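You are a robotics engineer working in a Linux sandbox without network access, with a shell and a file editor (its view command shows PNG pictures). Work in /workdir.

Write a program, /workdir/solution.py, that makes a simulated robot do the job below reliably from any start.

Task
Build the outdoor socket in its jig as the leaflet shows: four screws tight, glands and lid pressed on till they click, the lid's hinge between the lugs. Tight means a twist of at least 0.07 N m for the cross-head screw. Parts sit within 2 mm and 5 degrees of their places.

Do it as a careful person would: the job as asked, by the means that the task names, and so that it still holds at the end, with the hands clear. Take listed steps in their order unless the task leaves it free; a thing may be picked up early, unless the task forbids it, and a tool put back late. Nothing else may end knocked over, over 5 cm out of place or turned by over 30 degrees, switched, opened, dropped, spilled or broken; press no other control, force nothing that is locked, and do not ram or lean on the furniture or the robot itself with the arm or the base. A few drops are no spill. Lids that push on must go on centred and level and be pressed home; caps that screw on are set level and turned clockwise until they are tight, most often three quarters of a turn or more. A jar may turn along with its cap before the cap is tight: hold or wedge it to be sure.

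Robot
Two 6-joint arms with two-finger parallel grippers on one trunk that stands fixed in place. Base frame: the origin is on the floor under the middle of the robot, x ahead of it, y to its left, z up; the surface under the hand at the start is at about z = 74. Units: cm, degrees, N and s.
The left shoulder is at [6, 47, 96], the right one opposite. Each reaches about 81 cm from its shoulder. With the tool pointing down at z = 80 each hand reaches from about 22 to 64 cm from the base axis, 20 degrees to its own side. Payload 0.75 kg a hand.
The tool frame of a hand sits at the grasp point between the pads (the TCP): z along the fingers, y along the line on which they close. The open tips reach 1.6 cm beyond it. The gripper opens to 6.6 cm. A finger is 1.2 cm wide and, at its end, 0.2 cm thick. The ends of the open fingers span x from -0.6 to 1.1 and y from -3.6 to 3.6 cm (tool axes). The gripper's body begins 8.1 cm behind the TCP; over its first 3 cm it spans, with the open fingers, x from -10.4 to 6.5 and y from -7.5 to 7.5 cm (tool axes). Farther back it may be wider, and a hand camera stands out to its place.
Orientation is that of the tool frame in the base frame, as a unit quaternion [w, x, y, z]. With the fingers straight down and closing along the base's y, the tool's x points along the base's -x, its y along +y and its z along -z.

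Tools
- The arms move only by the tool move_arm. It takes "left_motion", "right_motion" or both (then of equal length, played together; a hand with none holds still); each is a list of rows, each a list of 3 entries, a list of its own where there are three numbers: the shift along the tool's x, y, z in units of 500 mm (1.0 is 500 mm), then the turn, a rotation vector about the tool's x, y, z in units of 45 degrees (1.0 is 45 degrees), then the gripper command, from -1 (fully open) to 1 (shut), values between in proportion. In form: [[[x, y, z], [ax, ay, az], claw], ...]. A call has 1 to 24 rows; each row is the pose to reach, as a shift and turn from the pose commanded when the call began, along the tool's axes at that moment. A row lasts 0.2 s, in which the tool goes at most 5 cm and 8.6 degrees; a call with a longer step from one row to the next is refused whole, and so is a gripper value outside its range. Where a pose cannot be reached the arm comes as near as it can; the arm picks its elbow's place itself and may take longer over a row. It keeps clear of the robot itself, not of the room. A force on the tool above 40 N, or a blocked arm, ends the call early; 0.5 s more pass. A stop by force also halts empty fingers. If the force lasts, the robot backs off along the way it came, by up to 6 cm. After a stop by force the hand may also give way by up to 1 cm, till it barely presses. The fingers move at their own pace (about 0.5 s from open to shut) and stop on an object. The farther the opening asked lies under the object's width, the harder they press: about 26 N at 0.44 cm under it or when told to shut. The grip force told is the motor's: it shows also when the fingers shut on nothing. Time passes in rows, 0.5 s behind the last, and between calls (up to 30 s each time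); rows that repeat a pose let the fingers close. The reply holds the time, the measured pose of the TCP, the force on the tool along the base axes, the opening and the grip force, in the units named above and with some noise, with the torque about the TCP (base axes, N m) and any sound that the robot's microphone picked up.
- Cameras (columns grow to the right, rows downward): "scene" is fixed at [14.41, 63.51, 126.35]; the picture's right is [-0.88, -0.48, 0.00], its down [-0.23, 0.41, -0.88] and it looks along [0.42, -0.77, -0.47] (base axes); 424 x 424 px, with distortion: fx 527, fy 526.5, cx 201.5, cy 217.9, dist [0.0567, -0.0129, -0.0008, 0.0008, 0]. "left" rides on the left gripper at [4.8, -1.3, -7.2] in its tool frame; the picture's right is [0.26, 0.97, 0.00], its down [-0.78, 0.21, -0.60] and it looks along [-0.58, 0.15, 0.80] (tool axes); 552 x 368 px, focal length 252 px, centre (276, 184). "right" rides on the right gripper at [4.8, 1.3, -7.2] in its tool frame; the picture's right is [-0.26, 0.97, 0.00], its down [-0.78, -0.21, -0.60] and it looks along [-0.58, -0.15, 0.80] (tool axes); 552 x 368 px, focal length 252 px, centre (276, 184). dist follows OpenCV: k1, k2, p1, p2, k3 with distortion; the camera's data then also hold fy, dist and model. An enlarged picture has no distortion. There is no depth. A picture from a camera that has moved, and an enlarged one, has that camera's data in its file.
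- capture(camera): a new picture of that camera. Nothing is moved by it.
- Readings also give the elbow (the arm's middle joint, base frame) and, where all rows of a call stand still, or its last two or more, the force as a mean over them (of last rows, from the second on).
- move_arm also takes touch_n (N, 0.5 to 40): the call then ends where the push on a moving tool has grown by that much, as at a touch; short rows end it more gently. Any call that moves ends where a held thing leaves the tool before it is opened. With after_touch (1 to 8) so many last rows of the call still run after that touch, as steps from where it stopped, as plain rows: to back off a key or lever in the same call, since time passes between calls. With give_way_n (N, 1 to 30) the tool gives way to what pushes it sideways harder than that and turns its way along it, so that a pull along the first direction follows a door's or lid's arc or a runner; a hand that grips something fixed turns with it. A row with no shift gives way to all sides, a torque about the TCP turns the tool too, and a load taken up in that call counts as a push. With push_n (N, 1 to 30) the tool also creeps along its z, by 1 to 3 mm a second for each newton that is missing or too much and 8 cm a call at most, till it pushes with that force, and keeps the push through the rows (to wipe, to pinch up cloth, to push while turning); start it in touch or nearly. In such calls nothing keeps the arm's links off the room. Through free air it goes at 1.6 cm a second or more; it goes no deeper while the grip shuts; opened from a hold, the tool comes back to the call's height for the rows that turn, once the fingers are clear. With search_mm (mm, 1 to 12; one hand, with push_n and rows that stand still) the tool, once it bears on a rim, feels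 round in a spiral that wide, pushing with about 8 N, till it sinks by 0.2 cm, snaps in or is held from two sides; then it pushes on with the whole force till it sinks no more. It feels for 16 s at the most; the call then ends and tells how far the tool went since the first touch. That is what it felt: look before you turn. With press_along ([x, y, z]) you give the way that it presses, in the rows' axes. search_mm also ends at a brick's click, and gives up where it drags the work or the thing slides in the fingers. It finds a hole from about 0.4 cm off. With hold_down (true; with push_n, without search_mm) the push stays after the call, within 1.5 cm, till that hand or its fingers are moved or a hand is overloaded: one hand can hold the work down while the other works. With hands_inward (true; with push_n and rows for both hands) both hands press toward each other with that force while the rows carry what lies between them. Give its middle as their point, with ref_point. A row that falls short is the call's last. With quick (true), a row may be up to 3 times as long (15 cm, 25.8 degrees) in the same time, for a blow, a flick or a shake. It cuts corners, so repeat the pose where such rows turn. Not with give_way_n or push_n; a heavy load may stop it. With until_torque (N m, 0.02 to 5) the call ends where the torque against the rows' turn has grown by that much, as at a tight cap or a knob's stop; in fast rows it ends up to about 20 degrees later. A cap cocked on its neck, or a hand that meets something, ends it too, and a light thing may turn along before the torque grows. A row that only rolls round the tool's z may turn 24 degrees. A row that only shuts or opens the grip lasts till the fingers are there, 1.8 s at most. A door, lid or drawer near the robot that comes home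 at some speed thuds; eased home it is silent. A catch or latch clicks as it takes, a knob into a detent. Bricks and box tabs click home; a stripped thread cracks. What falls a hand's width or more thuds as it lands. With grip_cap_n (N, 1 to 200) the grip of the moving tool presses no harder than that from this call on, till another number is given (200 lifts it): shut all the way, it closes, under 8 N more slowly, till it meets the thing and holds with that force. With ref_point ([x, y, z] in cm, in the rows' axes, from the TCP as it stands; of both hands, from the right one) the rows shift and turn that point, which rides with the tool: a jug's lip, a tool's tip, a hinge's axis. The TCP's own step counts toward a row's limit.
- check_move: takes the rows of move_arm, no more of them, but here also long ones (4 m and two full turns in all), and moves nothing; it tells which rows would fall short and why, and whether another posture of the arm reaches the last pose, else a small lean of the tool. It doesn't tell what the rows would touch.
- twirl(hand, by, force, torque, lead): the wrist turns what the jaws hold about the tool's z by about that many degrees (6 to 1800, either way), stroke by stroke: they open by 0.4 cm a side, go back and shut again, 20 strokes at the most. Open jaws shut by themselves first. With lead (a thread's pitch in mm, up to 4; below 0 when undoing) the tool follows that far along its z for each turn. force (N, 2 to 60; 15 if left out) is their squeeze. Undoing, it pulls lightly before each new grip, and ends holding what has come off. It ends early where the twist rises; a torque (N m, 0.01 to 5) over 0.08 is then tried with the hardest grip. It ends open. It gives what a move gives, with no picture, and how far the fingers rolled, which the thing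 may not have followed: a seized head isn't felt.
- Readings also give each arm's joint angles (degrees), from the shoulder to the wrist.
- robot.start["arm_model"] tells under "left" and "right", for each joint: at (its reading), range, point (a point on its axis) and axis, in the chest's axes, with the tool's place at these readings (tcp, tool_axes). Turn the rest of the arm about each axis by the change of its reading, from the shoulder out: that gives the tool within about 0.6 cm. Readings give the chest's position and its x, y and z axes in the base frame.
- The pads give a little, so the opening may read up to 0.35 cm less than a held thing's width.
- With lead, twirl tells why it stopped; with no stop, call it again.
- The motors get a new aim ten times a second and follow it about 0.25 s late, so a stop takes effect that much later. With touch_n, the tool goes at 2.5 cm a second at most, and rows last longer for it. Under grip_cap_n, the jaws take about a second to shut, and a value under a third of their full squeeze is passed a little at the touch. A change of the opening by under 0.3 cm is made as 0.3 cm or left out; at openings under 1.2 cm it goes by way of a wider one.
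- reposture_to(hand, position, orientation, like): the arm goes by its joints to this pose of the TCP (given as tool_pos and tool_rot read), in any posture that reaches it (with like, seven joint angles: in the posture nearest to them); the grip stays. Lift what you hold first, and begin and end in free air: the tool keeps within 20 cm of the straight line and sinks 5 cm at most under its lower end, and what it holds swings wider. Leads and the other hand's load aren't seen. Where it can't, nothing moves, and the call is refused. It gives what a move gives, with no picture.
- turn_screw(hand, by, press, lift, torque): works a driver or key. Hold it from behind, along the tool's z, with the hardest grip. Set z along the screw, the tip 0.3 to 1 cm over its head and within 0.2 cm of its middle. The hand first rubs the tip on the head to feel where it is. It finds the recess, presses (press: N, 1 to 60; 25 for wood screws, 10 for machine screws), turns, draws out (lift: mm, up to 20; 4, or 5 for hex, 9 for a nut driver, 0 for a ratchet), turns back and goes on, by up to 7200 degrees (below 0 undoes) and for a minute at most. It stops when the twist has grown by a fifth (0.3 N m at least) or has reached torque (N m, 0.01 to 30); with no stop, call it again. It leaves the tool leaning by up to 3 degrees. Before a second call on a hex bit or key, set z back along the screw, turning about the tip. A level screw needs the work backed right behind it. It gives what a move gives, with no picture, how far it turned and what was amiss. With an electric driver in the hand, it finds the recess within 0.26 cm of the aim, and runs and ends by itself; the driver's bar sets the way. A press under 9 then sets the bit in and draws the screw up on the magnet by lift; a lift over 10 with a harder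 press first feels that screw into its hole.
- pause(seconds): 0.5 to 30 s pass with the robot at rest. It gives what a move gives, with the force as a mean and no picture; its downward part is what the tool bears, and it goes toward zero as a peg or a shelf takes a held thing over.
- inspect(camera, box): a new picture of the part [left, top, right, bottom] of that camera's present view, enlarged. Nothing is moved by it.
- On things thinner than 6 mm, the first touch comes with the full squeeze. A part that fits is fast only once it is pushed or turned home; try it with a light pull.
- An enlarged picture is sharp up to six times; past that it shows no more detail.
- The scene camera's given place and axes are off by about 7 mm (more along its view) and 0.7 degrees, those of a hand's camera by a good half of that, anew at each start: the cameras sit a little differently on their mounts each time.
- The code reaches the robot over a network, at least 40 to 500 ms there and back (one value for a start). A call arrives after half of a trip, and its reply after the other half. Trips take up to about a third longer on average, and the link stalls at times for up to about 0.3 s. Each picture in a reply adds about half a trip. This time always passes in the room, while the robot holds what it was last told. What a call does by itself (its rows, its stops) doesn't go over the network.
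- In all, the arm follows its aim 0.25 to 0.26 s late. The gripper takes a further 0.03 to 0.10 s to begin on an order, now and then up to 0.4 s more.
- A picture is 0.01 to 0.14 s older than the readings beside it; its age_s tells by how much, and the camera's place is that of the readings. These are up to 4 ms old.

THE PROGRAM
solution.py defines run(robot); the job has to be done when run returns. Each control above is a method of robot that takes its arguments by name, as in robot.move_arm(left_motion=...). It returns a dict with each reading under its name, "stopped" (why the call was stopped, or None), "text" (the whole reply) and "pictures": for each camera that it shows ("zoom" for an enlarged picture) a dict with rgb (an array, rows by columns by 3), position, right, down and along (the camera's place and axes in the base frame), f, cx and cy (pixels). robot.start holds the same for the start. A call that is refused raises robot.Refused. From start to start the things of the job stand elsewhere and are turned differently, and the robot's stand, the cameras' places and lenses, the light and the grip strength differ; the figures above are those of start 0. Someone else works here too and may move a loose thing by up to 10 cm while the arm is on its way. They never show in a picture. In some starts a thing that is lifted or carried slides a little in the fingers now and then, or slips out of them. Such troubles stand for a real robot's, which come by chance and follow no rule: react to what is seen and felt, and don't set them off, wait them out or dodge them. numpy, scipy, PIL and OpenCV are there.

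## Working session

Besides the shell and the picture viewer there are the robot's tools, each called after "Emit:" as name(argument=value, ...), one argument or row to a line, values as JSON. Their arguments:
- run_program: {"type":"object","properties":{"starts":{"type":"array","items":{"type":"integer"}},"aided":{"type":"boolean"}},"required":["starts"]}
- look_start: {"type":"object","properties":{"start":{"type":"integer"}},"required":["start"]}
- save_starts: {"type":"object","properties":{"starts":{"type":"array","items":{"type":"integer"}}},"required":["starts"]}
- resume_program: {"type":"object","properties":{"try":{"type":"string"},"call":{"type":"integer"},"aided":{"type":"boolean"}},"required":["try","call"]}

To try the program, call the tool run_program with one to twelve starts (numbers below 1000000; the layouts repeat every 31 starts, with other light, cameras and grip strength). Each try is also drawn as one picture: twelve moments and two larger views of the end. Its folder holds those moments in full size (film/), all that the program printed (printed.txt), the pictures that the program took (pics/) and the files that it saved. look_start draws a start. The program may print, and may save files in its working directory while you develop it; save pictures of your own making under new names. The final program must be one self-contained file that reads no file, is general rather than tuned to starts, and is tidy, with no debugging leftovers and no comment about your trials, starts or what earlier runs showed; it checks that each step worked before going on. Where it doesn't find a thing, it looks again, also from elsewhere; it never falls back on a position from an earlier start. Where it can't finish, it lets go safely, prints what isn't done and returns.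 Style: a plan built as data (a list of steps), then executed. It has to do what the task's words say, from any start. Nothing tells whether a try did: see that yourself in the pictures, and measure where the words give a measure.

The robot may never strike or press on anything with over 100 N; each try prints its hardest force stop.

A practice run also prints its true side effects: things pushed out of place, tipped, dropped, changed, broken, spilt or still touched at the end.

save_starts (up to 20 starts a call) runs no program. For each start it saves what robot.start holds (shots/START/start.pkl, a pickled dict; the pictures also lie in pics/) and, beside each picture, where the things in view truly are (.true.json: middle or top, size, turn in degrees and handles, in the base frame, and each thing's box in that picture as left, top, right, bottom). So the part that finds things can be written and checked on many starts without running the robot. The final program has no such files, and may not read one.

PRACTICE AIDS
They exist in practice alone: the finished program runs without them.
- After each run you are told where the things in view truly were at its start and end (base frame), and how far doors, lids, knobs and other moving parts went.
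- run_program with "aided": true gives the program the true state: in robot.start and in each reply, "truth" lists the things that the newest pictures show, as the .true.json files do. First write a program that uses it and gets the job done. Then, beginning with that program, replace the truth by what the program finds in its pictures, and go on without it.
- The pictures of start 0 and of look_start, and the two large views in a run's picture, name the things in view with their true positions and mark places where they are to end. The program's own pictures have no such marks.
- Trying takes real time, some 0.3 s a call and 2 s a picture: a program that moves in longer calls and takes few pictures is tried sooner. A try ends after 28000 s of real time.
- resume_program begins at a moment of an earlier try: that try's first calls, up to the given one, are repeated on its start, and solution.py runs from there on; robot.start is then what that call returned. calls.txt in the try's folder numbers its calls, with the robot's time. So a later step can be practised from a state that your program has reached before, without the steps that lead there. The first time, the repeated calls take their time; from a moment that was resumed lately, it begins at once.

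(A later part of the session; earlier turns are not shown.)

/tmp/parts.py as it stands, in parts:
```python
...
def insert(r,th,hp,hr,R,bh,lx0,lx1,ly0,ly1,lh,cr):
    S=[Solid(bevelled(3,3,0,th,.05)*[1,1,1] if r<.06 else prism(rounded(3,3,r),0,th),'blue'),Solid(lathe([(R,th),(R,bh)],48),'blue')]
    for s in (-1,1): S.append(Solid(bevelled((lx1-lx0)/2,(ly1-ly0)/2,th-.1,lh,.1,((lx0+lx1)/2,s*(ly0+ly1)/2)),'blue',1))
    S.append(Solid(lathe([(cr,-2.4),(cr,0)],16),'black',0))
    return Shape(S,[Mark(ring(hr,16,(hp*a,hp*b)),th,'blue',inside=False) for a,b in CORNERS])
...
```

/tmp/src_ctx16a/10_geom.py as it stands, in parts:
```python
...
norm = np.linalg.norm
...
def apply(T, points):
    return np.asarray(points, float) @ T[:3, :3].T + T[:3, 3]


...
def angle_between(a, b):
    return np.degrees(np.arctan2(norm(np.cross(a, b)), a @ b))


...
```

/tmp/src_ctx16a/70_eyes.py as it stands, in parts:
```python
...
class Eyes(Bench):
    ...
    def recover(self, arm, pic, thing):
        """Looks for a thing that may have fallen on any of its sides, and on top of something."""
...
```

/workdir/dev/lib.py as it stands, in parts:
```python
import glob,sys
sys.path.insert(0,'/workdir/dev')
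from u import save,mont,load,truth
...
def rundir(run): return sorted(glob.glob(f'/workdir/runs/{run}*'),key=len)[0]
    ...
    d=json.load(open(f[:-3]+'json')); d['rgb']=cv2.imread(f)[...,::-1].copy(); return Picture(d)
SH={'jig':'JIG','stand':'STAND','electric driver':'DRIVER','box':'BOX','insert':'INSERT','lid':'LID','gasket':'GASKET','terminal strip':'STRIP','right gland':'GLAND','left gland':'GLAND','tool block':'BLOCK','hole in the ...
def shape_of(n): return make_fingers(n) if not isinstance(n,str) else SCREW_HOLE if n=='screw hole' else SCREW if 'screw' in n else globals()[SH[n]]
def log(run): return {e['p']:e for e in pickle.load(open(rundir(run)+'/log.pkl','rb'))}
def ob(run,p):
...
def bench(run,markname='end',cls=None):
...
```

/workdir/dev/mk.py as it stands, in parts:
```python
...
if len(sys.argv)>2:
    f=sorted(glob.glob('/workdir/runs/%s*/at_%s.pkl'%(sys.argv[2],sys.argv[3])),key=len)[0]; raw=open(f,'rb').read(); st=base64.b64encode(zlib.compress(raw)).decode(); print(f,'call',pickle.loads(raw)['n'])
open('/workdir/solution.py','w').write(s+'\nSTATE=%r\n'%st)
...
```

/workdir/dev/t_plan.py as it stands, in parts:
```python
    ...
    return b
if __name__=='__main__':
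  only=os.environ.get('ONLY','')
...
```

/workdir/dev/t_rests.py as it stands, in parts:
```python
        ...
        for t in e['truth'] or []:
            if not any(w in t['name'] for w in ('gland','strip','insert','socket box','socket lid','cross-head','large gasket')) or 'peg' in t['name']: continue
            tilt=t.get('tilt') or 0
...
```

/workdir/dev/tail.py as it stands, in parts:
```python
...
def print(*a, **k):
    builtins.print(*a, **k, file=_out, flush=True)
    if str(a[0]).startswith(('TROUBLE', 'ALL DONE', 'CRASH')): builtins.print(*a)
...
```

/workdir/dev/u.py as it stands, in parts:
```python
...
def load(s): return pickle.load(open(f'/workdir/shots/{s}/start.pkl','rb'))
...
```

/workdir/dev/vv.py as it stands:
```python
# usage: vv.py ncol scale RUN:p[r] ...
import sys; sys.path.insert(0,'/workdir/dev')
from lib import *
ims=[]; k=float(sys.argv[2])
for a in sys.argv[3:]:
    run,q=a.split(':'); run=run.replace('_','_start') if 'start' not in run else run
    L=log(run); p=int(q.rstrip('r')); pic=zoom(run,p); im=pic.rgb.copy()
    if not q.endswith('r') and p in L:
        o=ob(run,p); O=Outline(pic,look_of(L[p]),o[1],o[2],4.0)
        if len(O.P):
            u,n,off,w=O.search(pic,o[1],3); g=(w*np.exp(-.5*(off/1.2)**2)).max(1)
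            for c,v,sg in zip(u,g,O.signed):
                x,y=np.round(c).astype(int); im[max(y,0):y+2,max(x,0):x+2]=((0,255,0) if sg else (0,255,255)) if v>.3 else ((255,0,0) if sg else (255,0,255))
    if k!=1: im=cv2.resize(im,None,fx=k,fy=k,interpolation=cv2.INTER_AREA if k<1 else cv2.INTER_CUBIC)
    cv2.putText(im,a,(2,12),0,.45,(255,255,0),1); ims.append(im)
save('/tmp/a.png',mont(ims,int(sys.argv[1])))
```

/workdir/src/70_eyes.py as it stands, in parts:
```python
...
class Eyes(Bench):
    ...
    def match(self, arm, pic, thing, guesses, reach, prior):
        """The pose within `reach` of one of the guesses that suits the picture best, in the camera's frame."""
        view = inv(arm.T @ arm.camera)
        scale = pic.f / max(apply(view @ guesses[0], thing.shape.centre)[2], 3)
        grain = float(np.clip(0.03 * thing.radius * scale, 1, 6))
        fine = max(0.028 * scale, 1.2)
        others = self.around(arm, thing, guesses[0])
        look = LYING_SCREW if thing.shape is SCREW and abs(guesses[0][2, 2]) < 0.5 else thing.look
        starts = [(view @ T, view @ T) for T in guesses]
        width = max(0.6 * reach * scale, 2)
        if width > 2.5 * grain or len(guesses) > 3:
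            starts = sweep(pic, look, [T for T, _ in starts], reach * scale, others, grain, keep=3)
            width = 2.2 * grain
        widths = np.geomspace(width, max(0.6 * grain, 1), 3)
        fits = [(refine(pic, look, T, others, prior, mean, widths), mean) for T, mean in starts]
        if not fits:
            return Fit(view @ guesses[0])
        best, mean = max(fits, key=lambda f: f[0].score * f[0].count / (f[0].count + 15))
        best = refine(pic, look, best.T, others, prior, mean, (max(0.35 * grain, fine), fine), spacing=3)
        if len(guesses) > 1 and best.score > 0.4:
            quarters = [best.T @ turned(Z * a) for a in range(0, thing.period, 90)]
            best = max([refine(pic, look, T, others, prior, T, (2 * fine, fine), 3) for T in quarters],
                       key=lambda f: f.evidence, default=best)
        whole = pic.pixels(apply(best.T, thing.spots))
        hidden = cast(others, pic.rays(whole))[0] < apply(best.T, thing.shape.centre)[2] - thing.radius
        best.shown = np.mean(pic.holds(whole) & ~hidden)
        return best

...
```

```bash
cd /workdir; export OMP_NUM_THREADS=1 OPENBLAS_NUM_THREADS=1; ls runs | sed 's/_start.*//' | uniq -c | tail -22 | tr '\n' ' '; cat > dev/t_rec3.py <<'E'
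# all recover() pictures of runs: best hypothesis against the truth
import sys; sys.path.insert(0,'/workdir/dev')
from lib import *
KEY={'box':'socket box','terminal strip':'strip','right gland':'gland','left gland':'gland','gasket':'large gasket','insert':'insert','lid':'socket lid'}
def true_of(e,p):
    key=KEY.get(e['name'],'cross-head')
    c=[t for t in e['truth'] or [] if key in t['name'] and 'peg' not in t['name'] and 'rest' not in t['name']]
    return min(c,key=lambda t:norm(np.subtract(t['centre'],p))) if c else None
if __name__=='__main__':
  for pat in sys.argv[1:]:
    for d in sorted(glob.glob('/workdir/runs/%s*'%pat)):
        try: L=pickle.load(open(d+'/log.pkl','rb'))
        except Exception: continue
        run=d.split('/')[-1]; rad={t.name:t for t in bench(run).things}; by={}
        for e in L:
            t=rad.get(e['name'])
            if t and len(e['guesses'])>3 and abs(e['reach']-1-0.3*t.radius)<1e-3 and 'evidence' in e: by.setdefault(e['p'],[]).append(e)
        for p,es in by.items():
            if os.environ.get('ONLY','') not in es[0]['name']: continue
            e=max(es,key=lambda e:e['evidence']); t=rad[e['name']]; W=e['cam']@e['T']; c=apply(W,t.shape.centre); tr=true_of(e,c)
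            err=norm(c-tr['centre']) if tr else 99; tilt=angle_between(W[:3,2],Z)
            if e['score']<float(os.environ.get('MIN',0.45)) and err>2: continue
            print(run[:3],run[9:],'p%d'%p,e['name'][-6:],'%.2f n%d e%.0f'%(e['score'],e['count'],e['evidence']),'L' if len(e['guesses'])>50 else '',c.round(0),'tilt %.0f'%tilt,'| err %.1f'%err,'' if err>3 else 'tilt %s'%tr.get('tilt'), 'OK' if err<1.2 and abs(tilt-(tr.get('tilt') or 0))<15 else '')
E
python3 dev/t_rec3.py 063 | head -150
```

```text
      1 042       1 043       1 044       1 045       1 046       1 047       1 048       4 049       6 050       6 051       1 052       8 053       6 054       6 055       5 056       6 057      10 058       4 059      10 060      12 061      12 062      12 063 063 136 p28 box 0.52 n409 e79 L [48.  0. 86.] tilt 162 | err 26.7  
063 136 p30 box 0.84 n703 e345  [ 29. -15.  76.] tilt 0 | err 1.0 tilt 0 OK
063 136 p46  strip 1.00 n317 e205  [42.  2. 75.] tilt 0 | err 0.6 tilt 0 OK
063 136 p94  gland 0.50 n183 e26  [ 30. -10.  75.] tilt 85 | err 0.6 tilt 136 
063 136 p95  gland 0.45 n100 e10  [38. 11. 78.] tilt 87 | err 23.2  
063 136 p98  gland 0.95 n49 e29  [42. 11. 75.] tilt 87 | err 21.0  
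063 136 p101  gland 0.77 n221 e71  [ 30. -10.  75.] tilt 85 | err 0.7 tilt 136 
063 136 p104  gland 0.51 n273 e24  [ 31. -10.  75.] tilt 174 | err 0.7 tilt 136 
063 136 p107  gland 0.67 n207 e56  [ 30. -10.  75.] tilt 164 | err 0.5 tilt 136 
063 136 p110  gland 0.56 n186 e38  [ 30. -10.  75.] tilt 81 | err 0.5 tilt 136 
063 136 p112  gland 0.67 n212 e58  [ 30. -10.  76.] tilt 169 | err 0.8 tilt 136 
063 136 p115  gland 0.52 n272 e27  [ 31. -10.  75.] tilt 175 | err 0.7 tilt 136 
063 136 p117  gland 0.49 n258 e24  [ 31. -10.  75.] tilt 173 | err 0.7 tilt 136 
063 136 p122  gland 0.54 n224 e30  [ 31. -10.  75.] tilt 172 | err 0.7 tilt 136 
063 136 p123  gland 0.66 n72 e22 L [38. 12. 77.] tilt 56 | err 23.7  
063 136 p134  gland 0.93 n31 e18  [39. 12. 75.] tilt 84 | err 23.8  
063 136 p141  gland 0.68 n45 e14  [41. 10. 75.] tilt 3 | err 20.3  
063 136 p152  gland 0.91 n50 e28 L [47. 27. 73.] tilt 79 | err 35.4  
063 136 p155  gland 0.60 n125 e31  [ 30. -10.  75.] tilt 97 | err 0.6 tilt 136 
063 136 p157  gland 0.70 n195 e56  [ 30. -10.  75.] tilt 82 | err 0.6 tilt 136 
063 136 p160  gland 0.52 n280 e27  [ 31. -10.  75.] tilt 174 | err 0.7 tilt 136 
063 136 p163  gland 0.56 n174 e36  [ 31. -10.  75.] tilt 95 | err 0.8 tilt 136 
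063 136 p164  gland 0.85 n35 e18 L [38. 12. 77.] tilt 36 | err 23.9  
063 136 p165  gland 0.65 n72 e22 L [40.  9. 78.] tilt 24 | err 19.9  
063 136 p170  gland 0.51 n142 e22  [ 30. -10.  75.] tilt 89 | err 0.6 tilt 136 
063 136 p171  gland 1.00 n30 e19 L [38. 13. 76.] tilt 53 | err 24.2  
063 136 p181  gland 0.98 n18 e11  [42. 10. 75.] tilt 178 | err 20.3  
063 136 p182  gland 0.86 n37 e19  [39. 12. 75.] tilt 83 | err 23.9  
063 136 p201  gland 0.62 n127 e34  [ 30. -10.  75.] tilt 97 | err 0.6 tilt 136 
063 136 p203  gland 0.69 n195 e54  [ 30. -10.  75.] tilt 82 | err 0.7 tilt 136 
063 136 p206  gland 0.52 n278 e26  [ 31. -10.  75.] tilt 174 | err 0.7 tilt 136 
063 136 p209  gland 0.57 n173 e35  [ 31. -10.  75.] tilt 96 | err 0.9 tilt 136 
063 136 p210  gland 0.48 n80 e10  [37. 10. 78.] tilt 85 | err 22.3  
063 136 p211  gland 0.46 n73 e8  [40.  8. 78.] tilt 88 | err 19.5  
063 136 p216  gland 0.51 n144 e23  [ 30. -10.  75.] tilt 90 | err 0.6 tilt 136 
063 136 p218  gland 0.67 n73 e24 L [38. 13. 75.] tilt 149 | err 24.7  
063 136 p227  gland 0.97 n18 e11  [42. 10. 75.] tilt 178 | err 20.3  
063 136 p228  gland 0.88 n41 e22  [39. 12. 75.] tilt 82 | err 23.9  
063 136 p234  gland 0.84 n43 e21 L [42. 10. 75.] tilt 105 | err 19.8  
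063 136 p248  gland 0.60 n124 e31  [ 30. -10.  75.] tilt 97 | err 0.6 tilt 136 
063 136 p250  gland 0.70 n198 e56  [ 30. -10.  75.] tilt 82 | err 0.7 tilt 136 
063 136 p253  gland 0.51 n277 e24  [ 31. -10.  75.] tilt 174 | err 0.8 tilt 136 
063 136 p256  gland 0.64 n210 e49  [ 30. -10.  75.] tilt 165 | err 0.5 tilt 136 
063 136 p260  gland 0.56 n234 e35  [ 31. -10.  75.] tilt 174 | err 0.7 tilt 136 
063 136 p263  gland 0.60 n219 e40  [ 30. -10.  75.] tilt 78 | err 0.5 tilt 136 
063 136 p270  gland 0.55 n203 e27  [ 31. -10.  76.] tilt 172 | err 0.7 tilt 136 
063 136 p281  gland 0.97 n22 e13  [42. 10. 75.] tilt 179 | err 20.3  
063 136 p282  gland 0.90 n40 e22  [39. 12. 75.] tilt 94 | err 23.9  
063 136 p300  gland 0.62 n124 e33  [ 30. -10.  75.] tilt 97 | err 0.6 tilt 136 
063 136 p302  gland 0.72 n192 e58  [ 30. -10.  75.] tilt 82 | err 0.6 tilt 136 
063 136 p305  gland 0.51 n275 e25  [ 31. -10.  75.] tilt 173 | err 0.7 tilt 136 
063 136 p308  gland 0.57 n172 e36  [ 31. -10.  75.] tilt 96 | err 0.8 tilt 136 
063 136 p309  gland 0.54 n90 e16  [37. 10. 78.] tilt 175 | err 21.9  
063 136 p315  gland 0.54 n138 e26  [ 30. -10.  75.] tilt 90 | err 0.6 tilt 136 
063 136 p316  gland 0.54 n111 e21  [38. 12. 78.] tilt 85 | err 23.4  
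063 136 p326  gland 0.86 n34 e10 L [ 63. -20.  83.] tilt 40 | err 17.9  
063 136 p328  gland 0.98 n20 e12  [42. 10. 75.] tilt 178 | err 20.3  
063 136 p329  gland 0.88 n35 e19  [39. 13. 75.] tilt 85 | err 23.9  
063 136 p347  gland 0.60 n126 e32  [ 30. -10.  75.] tilt 97 | err 0.6 tilt 136 
063 136 p349  gland 0.67 n198 e51  [ 30. -10.  75.] tilt 82 | err 0.6 tilt 136 
063 136 p352  gland 0.52 n269 e27  [ 31. -10.  75.] tilt 174 | err 0.7 tilt 136 
063 136 p355  gland 0.54 n168 e32  [ 31. -10.  75.] tilt 94 | err 0.8 tilt 136 
063 136 p356  gland 0.67 n57 e18 L [38. 11. 78.] tilt 33 | err 23.0  
063 136 p357  gland 0.71 n52 e19 L [40.  9. 78.] tilt 26 | err 19.8  
063 136 p362  gland 0.51 n138 e22  [ 30. -10.  75.] tilt 91 | err 0.6 tilt 136 
063 136 p363  gland 0.50 n135 e20 L [38. 12. 77.] tilt 145 | err 23.6  
063 136 p375  gland 0.86 n40 e20  [39. 12. 75.] tilt 95 | err 23.9  
063 136 p391  gland 0.87 n56 e29 L [47. 27. 73.] tilt 79 | err 35.4  
063 136 p394  gland 0.61 n126 e32  [ 30. -10.  75.] tilt 98 | err 0.6 tilt 136 
063 136 p396  gland 0.68 n196 e52  [ 30. -10.  75.] tilt 82 | err 0.7 tilt 136 
063 136 p399  gland 0.51 n281 e25  [ 31. -10.  75.] tilt 174 | err 0.7 tilt 136 
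063 136 p402  gland 0.64 n204 e49  [ 30. -10.  75.] tilt 165 | err 0.5 tilt 136 
063 136 p406  gland 0.54 n240 e28  [ 31. -10.  76.] tilt 174 | err 0.7 tilt 136 
063 136 p409  gland 0.63 n216 e44  [ 30. -10.  75.] tilt 77 | err 0.5 tilt 136 
063 136 p413  gland 0.53 n278 e26  [ 30. -10.  75.] tilt 177 | err 0.8 tilt 136 
063 136 p416  gland 0.53 n174 e30  [ 31. -10.  75.] tilt 95 | err 0.8 tilt 136 
063 136 p417  gland 0.84 n41 e20 L [38. 11. 77.] tilt 36 | err 23.3  
063 136 p418  gland 0.54 n73 e14  [40.  8. 78.] tilt 88 | err 19.5  
063 136 p423  gland 0.59 n213 e40  [ 31. -10.  76.] tilt 171 | err 0.8 tilt 136 
063 136 p424  gland 0.88 n46 e24 L [39. 13. 75.] tilt 54 | err 24.6  
063 136 p434  gland 1.00 n23 e15 L [ 63. -20.  83.] tilt 41 | err 18.0  
063 136 p436  gland 0.93 n20 e11  [42. 10. 75.] tilt 178 | err 20.3  
063 136 p437  gland 0.88 n38 e20  [39. 12. 75.] tilt 95 | err 23.9  
063 136 p449  gland 0.32 n104 e-3 L [51. -9. 78.] tilt 96 | err 1.2 tilt 90 
063 136 p453  gland 0.88 n66 e35 L [47. 27. 73.] tilt 79 | err 35.4  
063 136 p456  gland 0.57 n127 e28  [ 30. -10.  75.] tilt 97 | err 0.6 tilt 136 
063 136 p458  gland 0.70 n197 e56  [ 30. -10.  75.] tilt 82 | err 0.6 tilt 136 
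063 136 p461  gland 0.53 n276 e25  [ 30. -10.  75.] tilt 176 | err 0.8 tilt 136 
063 136 p464  gland 0.57 n175 e38  [ 31. -10.  75.] tilt 95 | err 0.8 tilt 136 
063 136 p465  gland 0.86 n35 e18 L [38. 11. 77.] tilt 35 | err 23.4  
063 136 p471  gland 0.61 n244 e32  [ 31. -10.  76.] tilt 3 | err 0.7 tilt 136 
063 136 p472  gland 0.58 n105 e24  [38. 12. 78.] tilt 84 | err 23.5  
063 136 p475  gland 0.65 n57 e17 L [38. 12. 76.] tilt 104 | err 24.1  
063 136 p484  gland 0.97 n22 e13  [42. 10. 75.] tilt 178 | err 20.3  
063 136 p485  gland 0.87 n37 e19  [39. 12. 75.] tilt 83 | err 23.9  
063 136 p503  gland 0.85 n67 e34 L [47. 27. 73.] tilt 78 | err 35.4  
063 136 p506  gland 0.61 n124 e33  [ 30. -10.  75.] tilt 97 | err 0.6 tilt 136 
063 136 p508  gland 0.72 n195 e58  [ 30. -10.  75.] tilt 82 | err 0.7 tilt 136 
063 136 p511  gland 0.52 n276 e24  [ 30. -10.  75.] tilt 175 | err 0.7 tilt 136 
063 136 p514  gland 0.55 n169 e33  [ 31. -10.  75.] tilt 95 | err 0.8 tilt 136 
063 136 p515  gland 0.81 n44 e20 L [38. 12. 76.] tilt 34 | err 24.0  
063 136 p521  gland 0.53 n214 e26  [ 31. -10.  76.] tilt 171 | err 0.7 tilt 136 
063 136 p522  gland 0.57 n105 e23  [38. 12. 78.] tilt 84 | err 23.5  
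063 136 p533  gland 0.96 n20 e11  [42. 10. 75.] tilt 178 | err 20.3  
063 136 p534  gland 0.89 n35 e19  [39. 12. 75.] tilt 85 | err 23.9  
063 136 p541  gland 0.84 n42 e20 L [42. 10. 76.] tilt 87 | err 19.9  
063 136 p554  gland 0.60 n125 e32  [ 30. -10.  75.] tilt 97 | err 0.6 tilt 136 
063 136 p556  gland 0.69 n196 e53  [ 30. -10.  75.] tilt 82 | err 0.6 tilt 136 
063 136 p559  gland 0.51 n279 e25  [ 31. -10.  75.] tilt 173 | err 0.7 tilt 136 
063 136 p562  gland 0.56 n218 e36  [ 30. -10.  75.] tilt 166 | err 0.6 tilt 136 
063 136 p563  gland 0.53 n82 e14 L [38. 12. 77.] tilt 31 | err 23.5  
063 136 p569  gland 0.52 n141 e24  [ 30. -10.  75.] tilt 90 | err 0.6 tilt 136 
063 136 p570  gland 0.57 n110 e23 L [38. 12. 77.] tilt 108 | err 23.5  
063 136 p580  gland 1.00 n18 e12  [42. 10. 75.] tilt 90 | err 20.3  
063 136 p581  gland 0.93 n31 e18  [39. 12. 75.] tilt 86 | err 23.9  
063 136 p593  gland 0.31 n107 e-4 L [50. -9. 78.] tilt 96 | err 1.4 tilt 90 
063 136 p597  gland 0.86 n64 e33 L [47. 27. 73.] tilt 79 | err 35.6  
063 136 p600  gland 0.60 n122 e30  [ 30. -10.  75.] tilt 98 | err 0.6 tilt 136 
063 136 p602  gland 0.70 n200 e57  [ 30. -10.  75.] tilt 82 | err 0.7 tilt 136 
063 136 p605  gland 0.52 n272 e24  [ 30. -10.  75.] tilt 176 | err 0.7 tilt 136 
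063 136 p608  gland 0.66 n214 e57  [ 30. -10.  75.] tilt 164 | err 0.5 tilt 136 
063 136 p612  gland 0.56 n234 e33  [ 31. -10.  75.] tilt 174 | err 0.6 tilt 136 
063 136 p615  gland 0.62 n215 e44  [ 30. -10.  75.] tilt 77 | err 0.5 tilt 136 
063 136 p623  gland 0.67 n227 e56  [ 32. -12.  75.] tilt 77 | err 0.7 tilt 135 
063 136 p626  gland 0.47 n182 e21  [ 33. -12.  75.] tilt 97 | err 0.5 tilt 135 
063 136 p629  gland 0.69 n220 e57  [ 33. -12.  75.] tilt 78 | err 0.5 tilt 135 
063 136 p632  gland 0.49 n180 e25  [ 33. -12.  75.] tilt 97 | err 0.5 tilt 135 
063 136 p635  gland 0.70 n218 e59  [ 33. -12.  75.] tilt 78 | err 0.5 tilt 135 
063 136 p638  gland 0.44 n178 e17  [ 33. -12.  75.] tilt 96 | err 0.6 tilt 135 
063 136 p641  gland 0.68 n218 e55  [ 33. -12.  75.] tilt 78 | err 0.5 tilt 135 
063 136 p644  gland 0.46 n181 e20  [ 33. -12.  75.] tilt 96 | err 0.5 tilt 135 
063 136 p647  gland 0.67 n217 e53  [ 33. -12.  75.] tilt 78 | err 0.5 tilt 135 
063 136 p650  gland 0.47 n180 e21  [ 33. -12.  75.] tilt 95 | err 0.5 tilt 135 
063 136 p653  gland 0.72 n218 e61  [ 33. -12.  75.] tilt 78 | err 0.5 tilt 135 
063 136 p656  gland 0.49 n180 e25  [ 33. -12.  75.] tilt 97 | err 0.5 tilt 135 
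063 136 p660  gland 0.71 n219 e60  [ 33. -12.  75.] tilt 78 | err 0.5 tilt 135 
063 136 p663  gland 0.47 n182 e21  [ 33. -12.  75.] tilt 95 | err 0.6 tilt 135 
063 136 p666  gland 0.69 n220 e58  [ 33. -12.  75.] tilt 78 | err 0.5 tilt 135 
063 136 p669  gland 0.46 n180 e18  [ 33. -12.  75.] tilt 96 | err 0.6 tilt 135 
063 136 p672  gland 0.68 n218 e55  [ 33. -12.  75.] tilt 77 | err 0.5 tilt 135 
063 136 p675  gland 0.47 n182 e21  [ 33. -12.  75.] tilt 96 | err 0.5 tilt 135 
063 136 p678  gland 0.69 n219 e57  [ 33. -12.  75.] tilt 78 | err 0.5 tilt 135 
063 136 p681  gland 0.47 n186 e21  [ 33. -12.  75.] tilt 96 | err 0.5 tilt 135 
063 136 p684  gland 0.69 n217 e57  [ 33. -12.  75.] tilt 78 | err 0.5 tilt 135 
063 136 p687  gland 0.47 n182 e21  [ 33. -12.  75.] tilt 97 | err 0.6 tilt 135 
063 136 p690  gland 0.68 n219 e54  [ 33. -12.  75.] tilt 78 | err 0.5 tilt 135 
063 136 p693  gland 0.46 n185 e20  [ 33. -12.  75.] tilt 97 | err 0.6 tilt 135 
063 136 p696  gland 0.71 n217 e60  [ 33. -12.  75.] tilt 77 | err 0.5 tilt 135 
063 136 p699  gland 0.48 n182 e24  [ 33. -12.  75.] tilt 98 | err 0.5 tilt 135 
063 136 p702  gland 0.68 n221 e55  [ 33. -12.  75.] tilt 78 | err 0.5 tilt 135 Traceback (most recent call last):
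  File "/workdir/dev/t_rec3.py", line 23, in <module>
    print(run[:3],run[9:],'p%d'%p,e['name'][-6:],'%.2f n%d e%.0f'%(e['score'],e['count'],e['evidence']),'L' if len(e['guesses'])>50 else '',c.round(0),'tilt %.0f'%tilt,'| err %.1f'%err,'' if err>3 else 'tilt %s'%tr.get('tilt'), 'OK' if err<1.2 and abs(tilt-(tr.get('tilt') or 0))<15 else '')
    ~~~~~^^^^^^^^^^^^^^^^^^^^^^^^^^^^^^^^^^^^^^^^^^^^^^^^^^^^^^^^^^^^^^^^^^^^^^^^^^^^^^^^^^^^^^^^^^^^^^^^^^^^^^^^^^^^^^^^^^^^^^^^^^^^^^^^^^^^^^^^^^^^^^^^^^^^^^^^^^^^^^^^^^^^^^^^^^^^^^^^^^^^^^^^^^^^^^^^^^^^^^^^^^^^^^^^^^^^^^^^^^^^^^^^^^^^^^^^^^^^^^^^^^^^^^^^^^^^^^^^^^^^^^^^^^^^^^^^^^^^^^^^^^
BrokenPipeError: [Errno 32] Broken pipe
```

```bash
cd /workdir; for d in runs/063_*; do echo "== $d"; grep -h "^DROP\|slipped\|^TROUBLE" $d/dev.txt | grep -v "gave up" | cut -c1-110 | uniq -c | head -12; done 2>&1 | cut -c1-130
```

```text
== runs/063_start136
      1 DROP box [44.03 -2.51 91.3 ]
      1 DROP terminal strip [42.53  1.6  84.59]
      1 DROP left gland [35.66 -8.   82.01]
      3 TROUBLE in 7 press in the left gland : could not get hold of the left gland
      1 TROUBLE in 8 lay the gasket on the box : the gasket slipped out of the fingers
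      1 DROP gasket [33.73  2.78 77.2 ]
      1 TROUBLE in 8 lay the gasket on the box : the gasket slipped out of the fingers
      1 DROP screw 2 [ 48.29 -15.89  86.14]
== runs/063_start137
      1 DROP terminal strip [46.26 -1.78 84.66]
      1 DROP gasket [29.84 -0.88 81.  ]
      1 DROP insert [47.65  4.05 87.3 ]
      1 TROUBLE in 9 set the insert on the gasket : the insert cannot be lined up
      1 TROUBLE in 9 set the insert on the gasket : the right arm does not reach where it should
      1 TROUBLE in 9 set the insert on the gasket : the insert cannot be lined up
      1 TROUBLE in 9 set the insert on the gasket : the insert slipped out of the fingers
      1 DROP screw 2 [52.34 -6.88 88.2 ]
      1 TROUBLE in 11 stand screw 2 in its hole : the screw 2 does not sit right
      1 TROUBLE in 11 stand screw 2 in its hole : there is no room to move the screw 2 to
      1 TROUBLE in 11 stand screw 2 in its hole : could not get hold of the screw 2
      1 TROUBLE in 11 stand screw 2 in its hole : the right arm fell short of a pose
== runs/063_start138
      1 DROP terminal strip [32.2  -0.56 76.78]
      1 DROP left gland [ 41.51 -18.11  82.33]
      1 TROUBLE in 8 lay the gasket on the box : the gasket slipped out of the fingers
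      1 DROP screw 2 [ 37.58 -18.63  81.63]
      1 TROUBLE in 11 stand screw 2 in its hole : screw 2 does not go into its hole
      1 DROP screw 3 [ 37.14 -22.22  82.84]
      1 TROUBLE in 12 stand screw 3 in its hole : there is no room to move the screw 3 to
      3 TROUBLE in 12 stand screw 3 in its hole : the screw 3 does not show
      1 TROUBLE in 12 stand screw 3 in its hole : the driver is not where it was
      1 TROUBLE in 12 stand screw 3 in its hole : the right arm does not reach where it should
== runs/063_start139
      1 DROP terminal strip [35.28  0.15 75.16]
      1 TROUBLE in 4 lay the terminal strip into the box : the terminal strip slipped out of the fingers
      1 DROP right gland [ 31.21 -36.74  89.2 ]
      1 DROP left gland [28.11 -5.36 85.52]
      1 TROUBLE in 7 press in the left gland : the left arm fell short of a pose
      1 DROP gasket [42.49 11.23 78.27]
      1 DROP insert [ 50.57 -15.26  86.67]
      6 TROUBLE in 9 set the insert on the gasket : could not find the insert
== runs/063_start140
      1 DROP box [37.95  1.77 82.38]
      2 TROUBLE in 3 set the box into the jig : could not get hold of the box
      1 DROP left gland [30.01 -3.87 81.96]
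      1 TROUBLE in 8 lay the gasket on the box : the gasket slipped out of the fingers
      1 DROP gasket [39.9   8.6  80.91]
      1 DROP insert [29.76 -7.14 83.54]
      1 DROP lid [32.28  2.12 81.32]
== runs/063_start141
      1 DROP box [45.74  1.61 87.19]
      1 DROP terminal strip [49.84 -5.97 87.9 ]
      3 TROUBLE in 4 lay the terminal strip into the box : could not get hold of the terminal strip
      1 TROUBLE in 4 lay the terminal strip into the box : could not find the terminal strip
      1 TROUBLE in 4 lay the terminal strip into the box : could not get hold of the terminal strip
      1 TROUBLE in 4 lay the terminal strip into the box : there is no room to move the terminal strip to
== runs/063_start142
      1 DROP box [40.2   8.84 77.49]
      1 DROP left gland [36.   -6.89 81.66]
      1 TROUBLE in 7 press in the left gland : could not get hold of the left gland
      5 TROUBLE in 7 press in the left gland : the left gland did not click
== runs/063_start143
      1 DROP terminal strip [35.2   5.91 77.18]
      1 DROP right gland [ 45.2  -37.9   84.16]
      4 TROUBLE in 6 press in the right gland : could not get hold of the right gland
      1 TROUBLE in 6 press in the right gland : the right gland does not go in
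      1 TROUBLE in 6 press in the right gland : the right arm was stopped on its way: stopped in row 14 (right hand): 
== runs/063_start144
      1 DROP box [42.02  3.59 86.49]
      6 TROUBLE in 3 set the box into the jig : the box does not show
== runs/063_start145
      1 DROP box [40.41  0.57 84.79]
      1 DROP left gland [ 44.18 -10.32  86.02]
      1 TROUBLE in 7 press in the left gland : could not find the left gland
      1 TROUBLE in 7 press in the left gland : there is no room to move the left gland to
      4 TROUBLE in 7 press in the left gland : could not find the left gland
== runs/063_start146
      1 DROP box [34.59  3.11 78.16]
      1 DROP terminal strip [37.82 -0.78 81.81]
      1 DROP left gland [ 40.16 -16.22  79.49]
      1 TROUBLE in 7 press in the left gland : the left gland slipped out of the fingers
      5 TROUBLE in 7 press in the left gland : could not find the left gland
== runs/063_start147
      1 DROP terminal strip [32.46  3.14 84.17]
      1 DROP right gland [ 42.82 -29.67  79.24]
      1 DROP gasket [29.6  -0.58 78.47]
      1 DROP insert [62.21  1.52 78.75]
      1 DROP screw 1 [ 46.8  -11.98  86.05]
      1 DROP lid [28.82  2.54 79.37]
```

```bash
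cd /workdir; export OMP_NUM_THREADS=1 OPENBLAS_NUM_THREADS=1; ls runs/063_start145 | grep -v at_ | tr '\n' ' '; grep -n -A3 "DROP left gland" runs/063_start145/dev.txt | cut -c1-150;  grep -n -A3 "DROP left gland\|slipped" runs/063_start146/dev.txt | cut -c1-150; cat > /tmp/t.py <<'E'
import sys; sys.path.insert(0,'/workdir/dev')
from lib import *
for run in ('063_start145','063_start146'):
    L=pickle.load(open(rundir(run)+'/log.pkl','rb')); last=None
    for e in L:
        g=sorted((tuple(np.round(t['centre'])),t.get('tilt')) for t in e['truth'] or [] if 'gland' in t['name'] and 'peg' not in t['name'])
        for x in g:
            last=last or set()
            if x not in last: last.add(x); print(run,e['n'],e['p'],[float(v) for v in x[0]],x[1])
E
python3 /tmp/t.py | tail -40
```

```text
calls.txt dev.txt film film.png log.pkl pics printed.txt set.pkl solution.py 237:DROP left gland [ 44.18 -10.32  86.02]
238-  [247]  heard: thud, thud
239-trouble in 7 press in the left gland : dropped left gland
240-[249] jaws (6.6, 6.6)
330:DROP left gland [ 40.16 -16.22  79.49]
331-trouble in 7 press in the left gland : dropped left gland
332-[345] jaws (6.6, 6.59)
333-  [349 p93] r sees left gland 0.71 n246 reach 1.4 d [-0.17  0.07 -0.11] [ 0.5 -0.  -2.1]
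--
431:TROUBLE in 7 press in the left gland : the left gland slipped out of the fingers
432-  [449]  heard: thud
433-[449] jaws (6.6, 6.59)
434-  [453 p122] r sees jig 0.58 n801 reach 0.5 d [ 0.16  0.02 -0.01] [-0.  -0.2 -0.1]
063_start145 13 5 [36.0, -19.0, 76.0] 0
063_start145 13 5 [38.0, -26.0, 76.0] 0
063_start145 198 61 [38.0, -26.0, 79.0] 2
063_start145 203 62 [51.0, -10.0, 77.0] 91
063_start145 207 64 [50.0, -9.0, 77.0] 92
063_start145 231 66 [50.0, -8.0, 77.0] 90
063_start145 244 71 [35.0, -19.0, 78.0] 2
063_start145 253 72 [29.0, -39.0, 1.0] 69
063_start146 18 6 [48.0, -24.0, 76.0] 0
063_start146 18 6 [49.0, -31.0, 76.0] 0
063_start146 290 81 [48.0, -23.0, 76.0] 0
063_start146 290 81 [49.0, -31.0, 78.0] 2
063_start146 295 82 [50.0, -10.0, 77.0] 90
063_start146 303 84 [50.0, -9.0, 78.0] 89
063_start146 310 86 [50.0, -9.0, 77.0] 89
063_start146 331 88 [50.0, -8.0, 77.0] 90
063_start146 340 91 [48.0, -24.0, 78.0] 0
063_start146 349 93 [38.0, -19.0, 75.0] 180
063_start146 446 121 [38.0, -19.0, 78.0] 178
063_start146 453 122 [-6.0, -19.0, 6.0] 91
```

```bash
cd /workdir; export OMP_NUM_THREADS=1 OPENBLAS_NUM_THREADS=1; ONLY=box python3 dev/t_rec3.py 063 2>&1 | head -40; grep -v "reach 2.4\|chi \|feel\|settle\|jaws" runs/063_start140/dev.txt | sed -n '/DROP box/,/STEP 4/p' | cut -c1-150 | head -40
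```

```text
063 136 p28 box 0.52 n409 e79 L [48.  0. 86.] tilt 162 | err 26.7  
063 136 p30 box 0.84 n703 e345  [ 29. -15.  76.] tilt 0 | err 1.0 tilt 0 OK
063 140 p35 box 0.62 n242 e65  [46. -2. 80.] tilt 87 | err 21.7  
063 140 p36 box 0.63 n125 e41  [50. -2. 78.] tilt 177 | err 22.6  
063 140 p39 box 0.54 n183 e29  [68. 14. 78.] tilt 91 | err 27.9  
063 140 p42 box 0.77 n257 e103  [41. 18. 77.] tilt 176 | err 0.4 tilt 180 OK
063 140 p55 box 0.99 n330 e209  [29.  9. 77.] tilt 89 | err 0.3 tilt 90 OK
063 140 p58 box 0.99 n332 e208  [29.  9. 77.] tilt 89 | err 0.3 tilt 90 OK
063 140 p61 box 0.98 n331 e207  [29.  9. 77.] tilt 89 | err 0.3 tilt 90 OK
063 140 p64 box 0.99 n331 e209  [29.  9. 77.] tilt 89 | err 0.3 tilt 90 OK
063 140 p67 box 0.99 n332 e209  [29.  9. 77.] tilt 89 | err 0.3 tilt 90 OK
063 140 p70 box 0.99 n327 e207  [29.  9. 77.] tilt 89 | err 0.3 tilt 90 OK
063 140 p73 box 0.99 n330 e207  [29.  9. 77.] tilt 89 | err 0.3 tilt 90 OK
063 140 p76 box 0.99 n327 e206  [29.  9. 77.] tilt 89 | err 0.3 tilt 90 OK
063 140 p79 box 0.99 n330 e208  [29.  9. 77.] tilt 89 | err 0.3 tilt 90 OK
063 140 p82 box 0.99 n332 e210  [29.  9. 77.] tilt 89 | err 0.3 tilt 90 OK
063 140 p85 box 0.99 n332 e207  [29.  9. 77.] tilt 89 | err 0.3 tilt 90 OK
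063 140 p88 box 0.99 n329 e208  [29.  9. 77.] tilt 89 | err 0.3 tilt 90 OK
063 140 p91 box 0.99 n333 e209  [29.  9. 77.] tilt 89 | err 0.3 tilt 90 OK
063 140 p94 box 0.99 n332 e208  [29.  9. 77.] tilt 89 | err 0.3 tilt 90 OK
063 140 p97 box 0.99 n330 e205  [29.  9. 77.] tilt 89 | err 0.3 tilt 90 OK
063 140 p100 box 0.99 n331 e210  [29.  9. 77.] tilt 89 | err 0.3 tilt 90 OK
063 140 p103 box 0.99 n331 e210  [29.  9. 77.] tilt 89 | err 0.3 tilt 90 OK
063 140 p106 box 0.99 n327 e206  [29.  9. 77.] tilt 89 | err 0.3 tilt 90 OK
063 140 p109 box 0.99 n332 e210  [29.  9. 77.] tilt 89 | err 0.2 tilt 90 OK
063 140 p112 box 0.99 n328 e208  [29.  9. 77.] tilt 89 | err 0.3 tilt 90 OK
063 140 p115 box 0.99 n331 e209  [29.  9. 77.] tilt 89 | err 0.3 tilt 90 OK
063 140 p118 box 0.99 n330 e208  [29.  9. 77.] tilt 89 | err 0.3 tilt 90 OK
063 140 p121 box 0.99 n329 e208  [29.  9. 77.] tilt 89 | err 0.3 tilt 90 OK
063 140 p124 box 0.99 n327 e208  [29.  9. 77.] tilt 89 | err 0.3 tilt 90 OK
063 140 p127 box 0.99 n328 e207  [29.  9. 77.] tilt 89 | err 0.3 tilt 90 OK
063 140 p130 box 0.99 n329 e207  [29.  9. 77.] tilt 89 | err 0.3 tilt 90 OK
063 140 p133 box 0.98 n332 e208  [29.  9. 77.] tilt 89 | err 0.3 tilt 90 OK
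063 140 p136 box 0.99 n331 e207  [29.  9. 77.] tilt 89 | err 0.3 tilt 90 OK
063 140 p139 box 0.99 n332 e210  [29.  9. 77.] tilt 89 | err 0.3 tilt 90 OK
063 140 p142 box 0.99 n329 e208  [29.  9. 77.] tilt 89 | err 0.3 tilt 90 OK
063 140 p145 box 0.99 n327 e206  [29.  9. 77.] tilt 89 | err 0.3 tilt 90 OK
063 140 p148 box 0.99 n332 e209  [29.  9. 77.] tilt 89 | err 0.3 tilt 90 OK
063 140 p151 box 0.99 n329 e207  [29.  9. 77.] tilt 89 | err 0.3 tilt 90 OK
063 141 p34 box 0.79 n373 e167  [30.  4. 76.] tilt 180 | err 0.7 tilt 180 OK
DROP box [37.95  1.77 82.38]
trouble in 3 set the box into the jig : dropped box
  [85 p33] r sees jig 0.83 n779 reach 0.4 d [-0.08 -0.11  0.03] [-0.   0.2 -0.1]
  [87 p35] r sees box 0.44 n198 reach 0.6 d [0.22 0.41 0.04] [13.6 -4.7  1.7]
  [87 p35] r sees box 0.47 n262 reach 0.6 d [-0.02 -0.09  0.21] [-4.9  0.3 -0.2]
  [87 p35] r sees box 0.66 n204 reach 0.6 d [0.   0.02 0.01] [ 1.1 -0.4 -0.1]
  [87 p35] r sees box 0.55 n246 reach 0.6 d [-0.07 -0.19  1.04] [-5.6  0.2 -0.3]
  [87 p35] r sees box 0.52 n351 reach 0.6 d [ 0.43 -0.22  0.18] [ 24.  -12.1   4.1]
  [87 p35] r sees box 0.42 n248 reach 0.6 d [ 0.54  0.28 -0.49] [-10.7   0.4  -0.8]
  [87 p35] r sees box 0.42 n249 reach 0.6 d [0.49 0.23 0.29] [-5.2 -0.1 -0.3]
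  [87 p35] r sees box 0.22 n546 reach 0.6 d [ 0.47  0.13 -0.69] [1.  1.1 0. ]
  [87 p35] r sees box 0.52 n320 reach 0.6 d [0.22 1.16 3.53] [20.8  0.   1.8]
  [87 p35] r sees box 0.23 n524 reach 0.6 d [0.27 0.53 0.49] [8.  1.6 0.8]
  [87 p35] r sees box 0.45 n353 reach 0.6 d [ 0.45 -0.05  0.43] [ 2.8 -1.4  0.3]
  [87 p35] r sees box 0.49 n266 reach 0.6 d [0.24 1.15 3.35] [20.4  0.6  1.8]
  [87 p35] r sees box 0.42 n223 reach 0.6 d [ 0.52  0.27 -0.4 ] [-9.5 -0.9 -0.9]
  [87 p35] r sees box 0.15 n583 reach 0.6 d [-0.79  1.5   0.  ] [20.3 10.3  0.8]
  [87 p35] r sees box 0.61 n285 reach 0.6 d [ 0.03  0.07 -0.45] [2.4 0.7 0.5]
  [87 p35] r sees box 0.52 n285 reach 0.6 d [ 0.03  0.09 -0.38] [ 2.7 -0.1  0.2]
  [87 p35] r sees box 0.51 n317 reach 0.6 d [ 0.47 -0.2   0.1 ] [14.4 -4.   1.6]
  [87 p35] r sees box 0.50 n288 reach 0.6 d [0.45 0.15 0.64] [-2.2  0.1 -0.2]
  [87 p35] r sees box 0.57 n291 reach 0.6 d [0.23 1.15 3.2 ] [20.1  0.7  1.8]
  [87 p35] r sees box 0.45 n223 reach 0.6 d [ 0.54  0.27 -0.45] [-9.5 -0.6 -0.8]
  [87 p35] r sees box 0.15 n585 reach 0.6 d [-0.78  1.5  -0.03] [20.2 10.2  0.8]
  [87 p35] r sees box 0.58 n292 reach 0.6 d [ 0.38 -0.12  1.52] [ 2.1 -0.4  0.2]
  [87 p35] r sees box 0.58 n250 reach 0.6 d [-0.17 -0.25  2.14] [-8.6  0.8 -0.4]
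  [87 p35] r sees box 0.56 n252 reach 0.6 d [-0.17 -0.24  2.19] [-7.7  0.1 -0.5]
  [88 p36] r sees box 0.41 n153 reach 0.6 d [ 0.08  0.   -0.29] [-0.2 -1.8 -0.2]
  [88 p36] r sees box 0.39 n107 reach 0.6 d [ 0.69 -0.02  0.27] [-0.1 -1.4 -0.2]
  [88 p36] r sees box 0.52 n198 reach 0.6 d [ 0.11  0.   -0.27] [-0.2 -0.8 -0.2]
  [88 p36] r sees box 0.52 n194 reach 0.6 d [-0.11 -0.03  0.43] [-0.1  1.  -0.1]
  [88 p36] r sees box 0.21 n339 reach 0.6 d [ 0.44 -0.5  -0.85] [-0.6  3.6  0.1]
  [88 p36] r sees box 0.37 n131 reach 0.6 d [-0.68 -0.62  1.83] [0.6 9.6 0.5]
  [88 p36] r sees box 0.49 n179 reach 0.6 d [-0.86 -0.67  2.52] [-0.7  0.3 -0.4]
  [88 p36] r sees box 0.37 n270 reach 0.6 d [-0.65 -0.66  2.89] [-0.2 -0.6 -0.3]
  [88 p36] r sees box 0.41 n221 reach 0.6 d [-0.88 -0.65  2.56] [-0.2  0.3 -0.2]
  [88 p36] r sees box 0.13 n220 reach 0.6 d [-0.04 -0.48  0.47] [4.6 6.4 0.3]
  [88 p36] r sees box 0.26 n266 reach 0.6 d [ 0.14 -1.43 -0.35] [-9.6 -3.3 -6.7]
  [88 p36] r sees box 0.43 n240 reach 0.6 d [-0.87 -0.65  2.55] [-0.2  0.3 -0.2]
  [88 p36] r sees box 0.49 n192 reach 0.6 d [-0.86 -0.67  2.53] [-0.7  0.3 -0.4]
```

```bash
cd /workdir; export OMP_NUM_THREADS=1 OPENBLAS_NUM_THREADS=1; grep -v "reach 2.4\|reach 0.6 \|chi \|feel\|settle\|jaws" runs/063_start140/dev.txt | sed -n '/DROP box/,/STEP 4/p' | cut -c1-170 | (head -32; echo ...; tail -22); python3 dev/vv.py 3 1 063_140:42 063_140:55 063_140:56 063_140:57 063_144:39 063_141:34
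```

```text
DROP box [37.95  1.77 82.38]
trouble in 3 set the box into the jig : dropped box
  [85 p33] r sees jig 0.83 n779 reach 0.4 d [-0.08 -0.11  0.03] [-0.   0.2 -0.1]
[100] plan ('box', (False,), 'left', 44, array([ 0.01, -0.41,  1.32]), 'n', array([31.17,  1.25]), -60, array([-0.58, -0.34, -0.74]), False)
  [104 p43] l sees box 0.93 n434 reach 1.5 d [ 0.27  0.65 -0.3 ] [-3.6  1.1  0.4]
  [106 p44] l sees box 0.79 n521 reach 0.7 d [-0.02 -0.02 -0.06] [-0.1 -0.   0. ]
  [111 p45] l sees box 0.61 n664 reach 0.3 d [ 0.02  0.02 -0.03] [0.2 0.1 0.4]
  [111 p45] l sees box 0.61 n664 reach 0.8 d [ 0.02  0.02 -0.03] [0.2 0.1 0.4]
[111] pick (True, 5.92, array([-0.  ,  0.1 , -0.03,  0.18, -0.07, -0.26]))
  [117 p46] l sees box 0.80 n664 reach 0.2 d [-0.04 -0.    0.03] [0.4 0.5 0.1]
  [129 p47] l sees box 0.85 n477 reach 1.5 d [ 0.04 -0.1   0.04] [-0.  -0.  -0.3]
[129] plan ('box', (False,), 'left', 0, array([-0.  , -0.15,  3.8 ]), 'F', array([29. , 11.5]), 0, array([-0., -0., -1.]), False)
  [135 p48] l sees box 0.98 n419 reach 1.7 d [-0.08 -0.   -0.08] [-0.5 -0.1 -0.3]
  [137 p49] l sees box 0.94 n511 reach 0.8 d [-0.01  0.03 -0.02] [-0.1  0.   0. ]
  [143 p50] l sees box 0.86 n645 reach 0.3 d [0.02 0.04 0.05] [-0.1  0.1  0.5]
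[143] pick (True, 5.9, array([-0.02,  0.02, -0.15, -0.1 ,  0.41, -0.13]))
  [146 p51] l sees box 0.85 n643 reach 0.2 d [-0.01 -0.01  0.01] [ 0.1 -0.2  0.1]
  [158 p52] l sees box 0.89 n504 reach 1.4 d [-0.03 -0.08  0.02] [-0.1 -0.7  0.1]
[158] plan ('box', (False,), 'right', 36, array([0. , 0. , 3.9]), 'F', array([35., -0.]), -180, array([ 0.  ,  0.59, -0.81]), False)
  [165 p53] r sees box 0.46 n917 reach 1.8 d [-0.03 -0.27 -0.09] [ 0.4  0.6 -0.1]
[165] pick (False, 6.59, None)
[172] plan ('box', (False,), 'right', 36, array([-0. ,  0. ,  3.9]), 'F', array([35.,  0.]), 180, array([ 0.  ,  0.59, -0.81]), False)
  [178 p56] r sees box 0.49 n922 reach 1.8 d [-0.1  -0.18 -0.08] [ 1.3 -0.6 -0.2]
[178] pick (False, 6.59, None)
[185] plan ('box', (False,), 'right', 29, array([-0. ,  0. ,  3.9]), 'F', array([35., -0.]), -180, array([ 0.  ,  0.48, -0.87]), False)
  [191 p59] r sees box 0.49 n916 reach 1.9 d [-0.07 -0.17 -0.05] [ 1.3 -0.7 -0.4]
[191] pick (False, 6.59, None)
[197] plan ('box', (False,), 'right', 29, array([ 0. , -0. ,  3.9]), 'F', array([35.,  0.]), 180, array([ 0.  ,  0.48, -0.87]), False)
  [203 p62] r sees box 0.50 n913 reach 1.9 d [-0.02 -0.18 -0.05] [ 1.2 -0.6 -0.6]
[203] pick (False, 6.59, None)
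[209] plan ('box', (False,), 'right', 33, array([-0. , -0.8,  4.3]), 'F', array([50.59, -4.9 ]), -180, array([ 0.  ,  0.54, -0.84]), True)
  [216 p65] r sees box 0.50 n923 reach 1.8 d [-0.06 -0.17 -0.05] [ 1.4 -0.5 -0.4]
...
  [606 p157] r sees box 0.78 n1175 reach 0.2 d [ 0.    0.01 -0.01] [ 0.1 -0.  -0. ]
  [619 p158] r sees box 0.86 n1022 reach 1.3 d [ 0.03 -0.08 -0.03] [-0.3 -0.2  0.2]
[619] plan ('box', (False,), 'right', 22, array([ 0. , -0.8,  3.9]), 'F', array([50.59, -4.9 ]), -180, array([ 0.  ,  0.37, -0.93]), True)
  [623 p159] r sees box 0.92 n844 reach 1.4 d [-0.02 -0.03 -0.04] [-0.1 -0.  -0.1]
  [625 p160] r sees box 0.80 n996 reach 0.5 d [ 0.02  0.02 -0.03] [ 0.1  0.  -0. ]
  [630 p161] r sees box 0.75 n1046 reach 0.3 d [-0.01  0.01 -0.02] [0. 0. 0.]
[630] pick (True, 5.9, array([ 0.01,  0.11,  0.03, -0.15, -0.04, -0.05]))
  doubt 0.13
  doubt 0.13
  doubt 0.13
  doubt 0.13
  [633 p162] r sees box 0.77 n1051 reach 0.2 d [-0. -0.  0.] [-0.  0.  0.]
  [634 p163] r sees jig 0.92 n197 reach 0.4 d [-0.05  0.05  0.07] [0.2 0.  0. ]
  line up [ 0.12 -0.01  1.5 ] [ 0.5  0.1 -0.1]
  [638 p164] r sees box 0.76 n1050 reach 0.2 d [-0.  0.  0.] [-0.  0.  0.]
  [639 p165] r sees jig 0.92 n215 reach 0.2 d [-0.05 -0.01  0.03] [-0.1 -0.2 -0. ]
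  line up [0.07 0.09 0.08] [ 0.4  0.1 -0.3]
  [659 p166] r sees jig 0.87 n746 reach 0.2 d [-0.01 -0.01 -0.03] [-0.1 -0.1 -0. ]
  misfit box [-0.04 -0.05 -0.01 -0.01 -0.17 -0.03]
CPU 125
MARK s4 call 660 clock 1299.3
STEP 4 lay the terminal strip into the box
```

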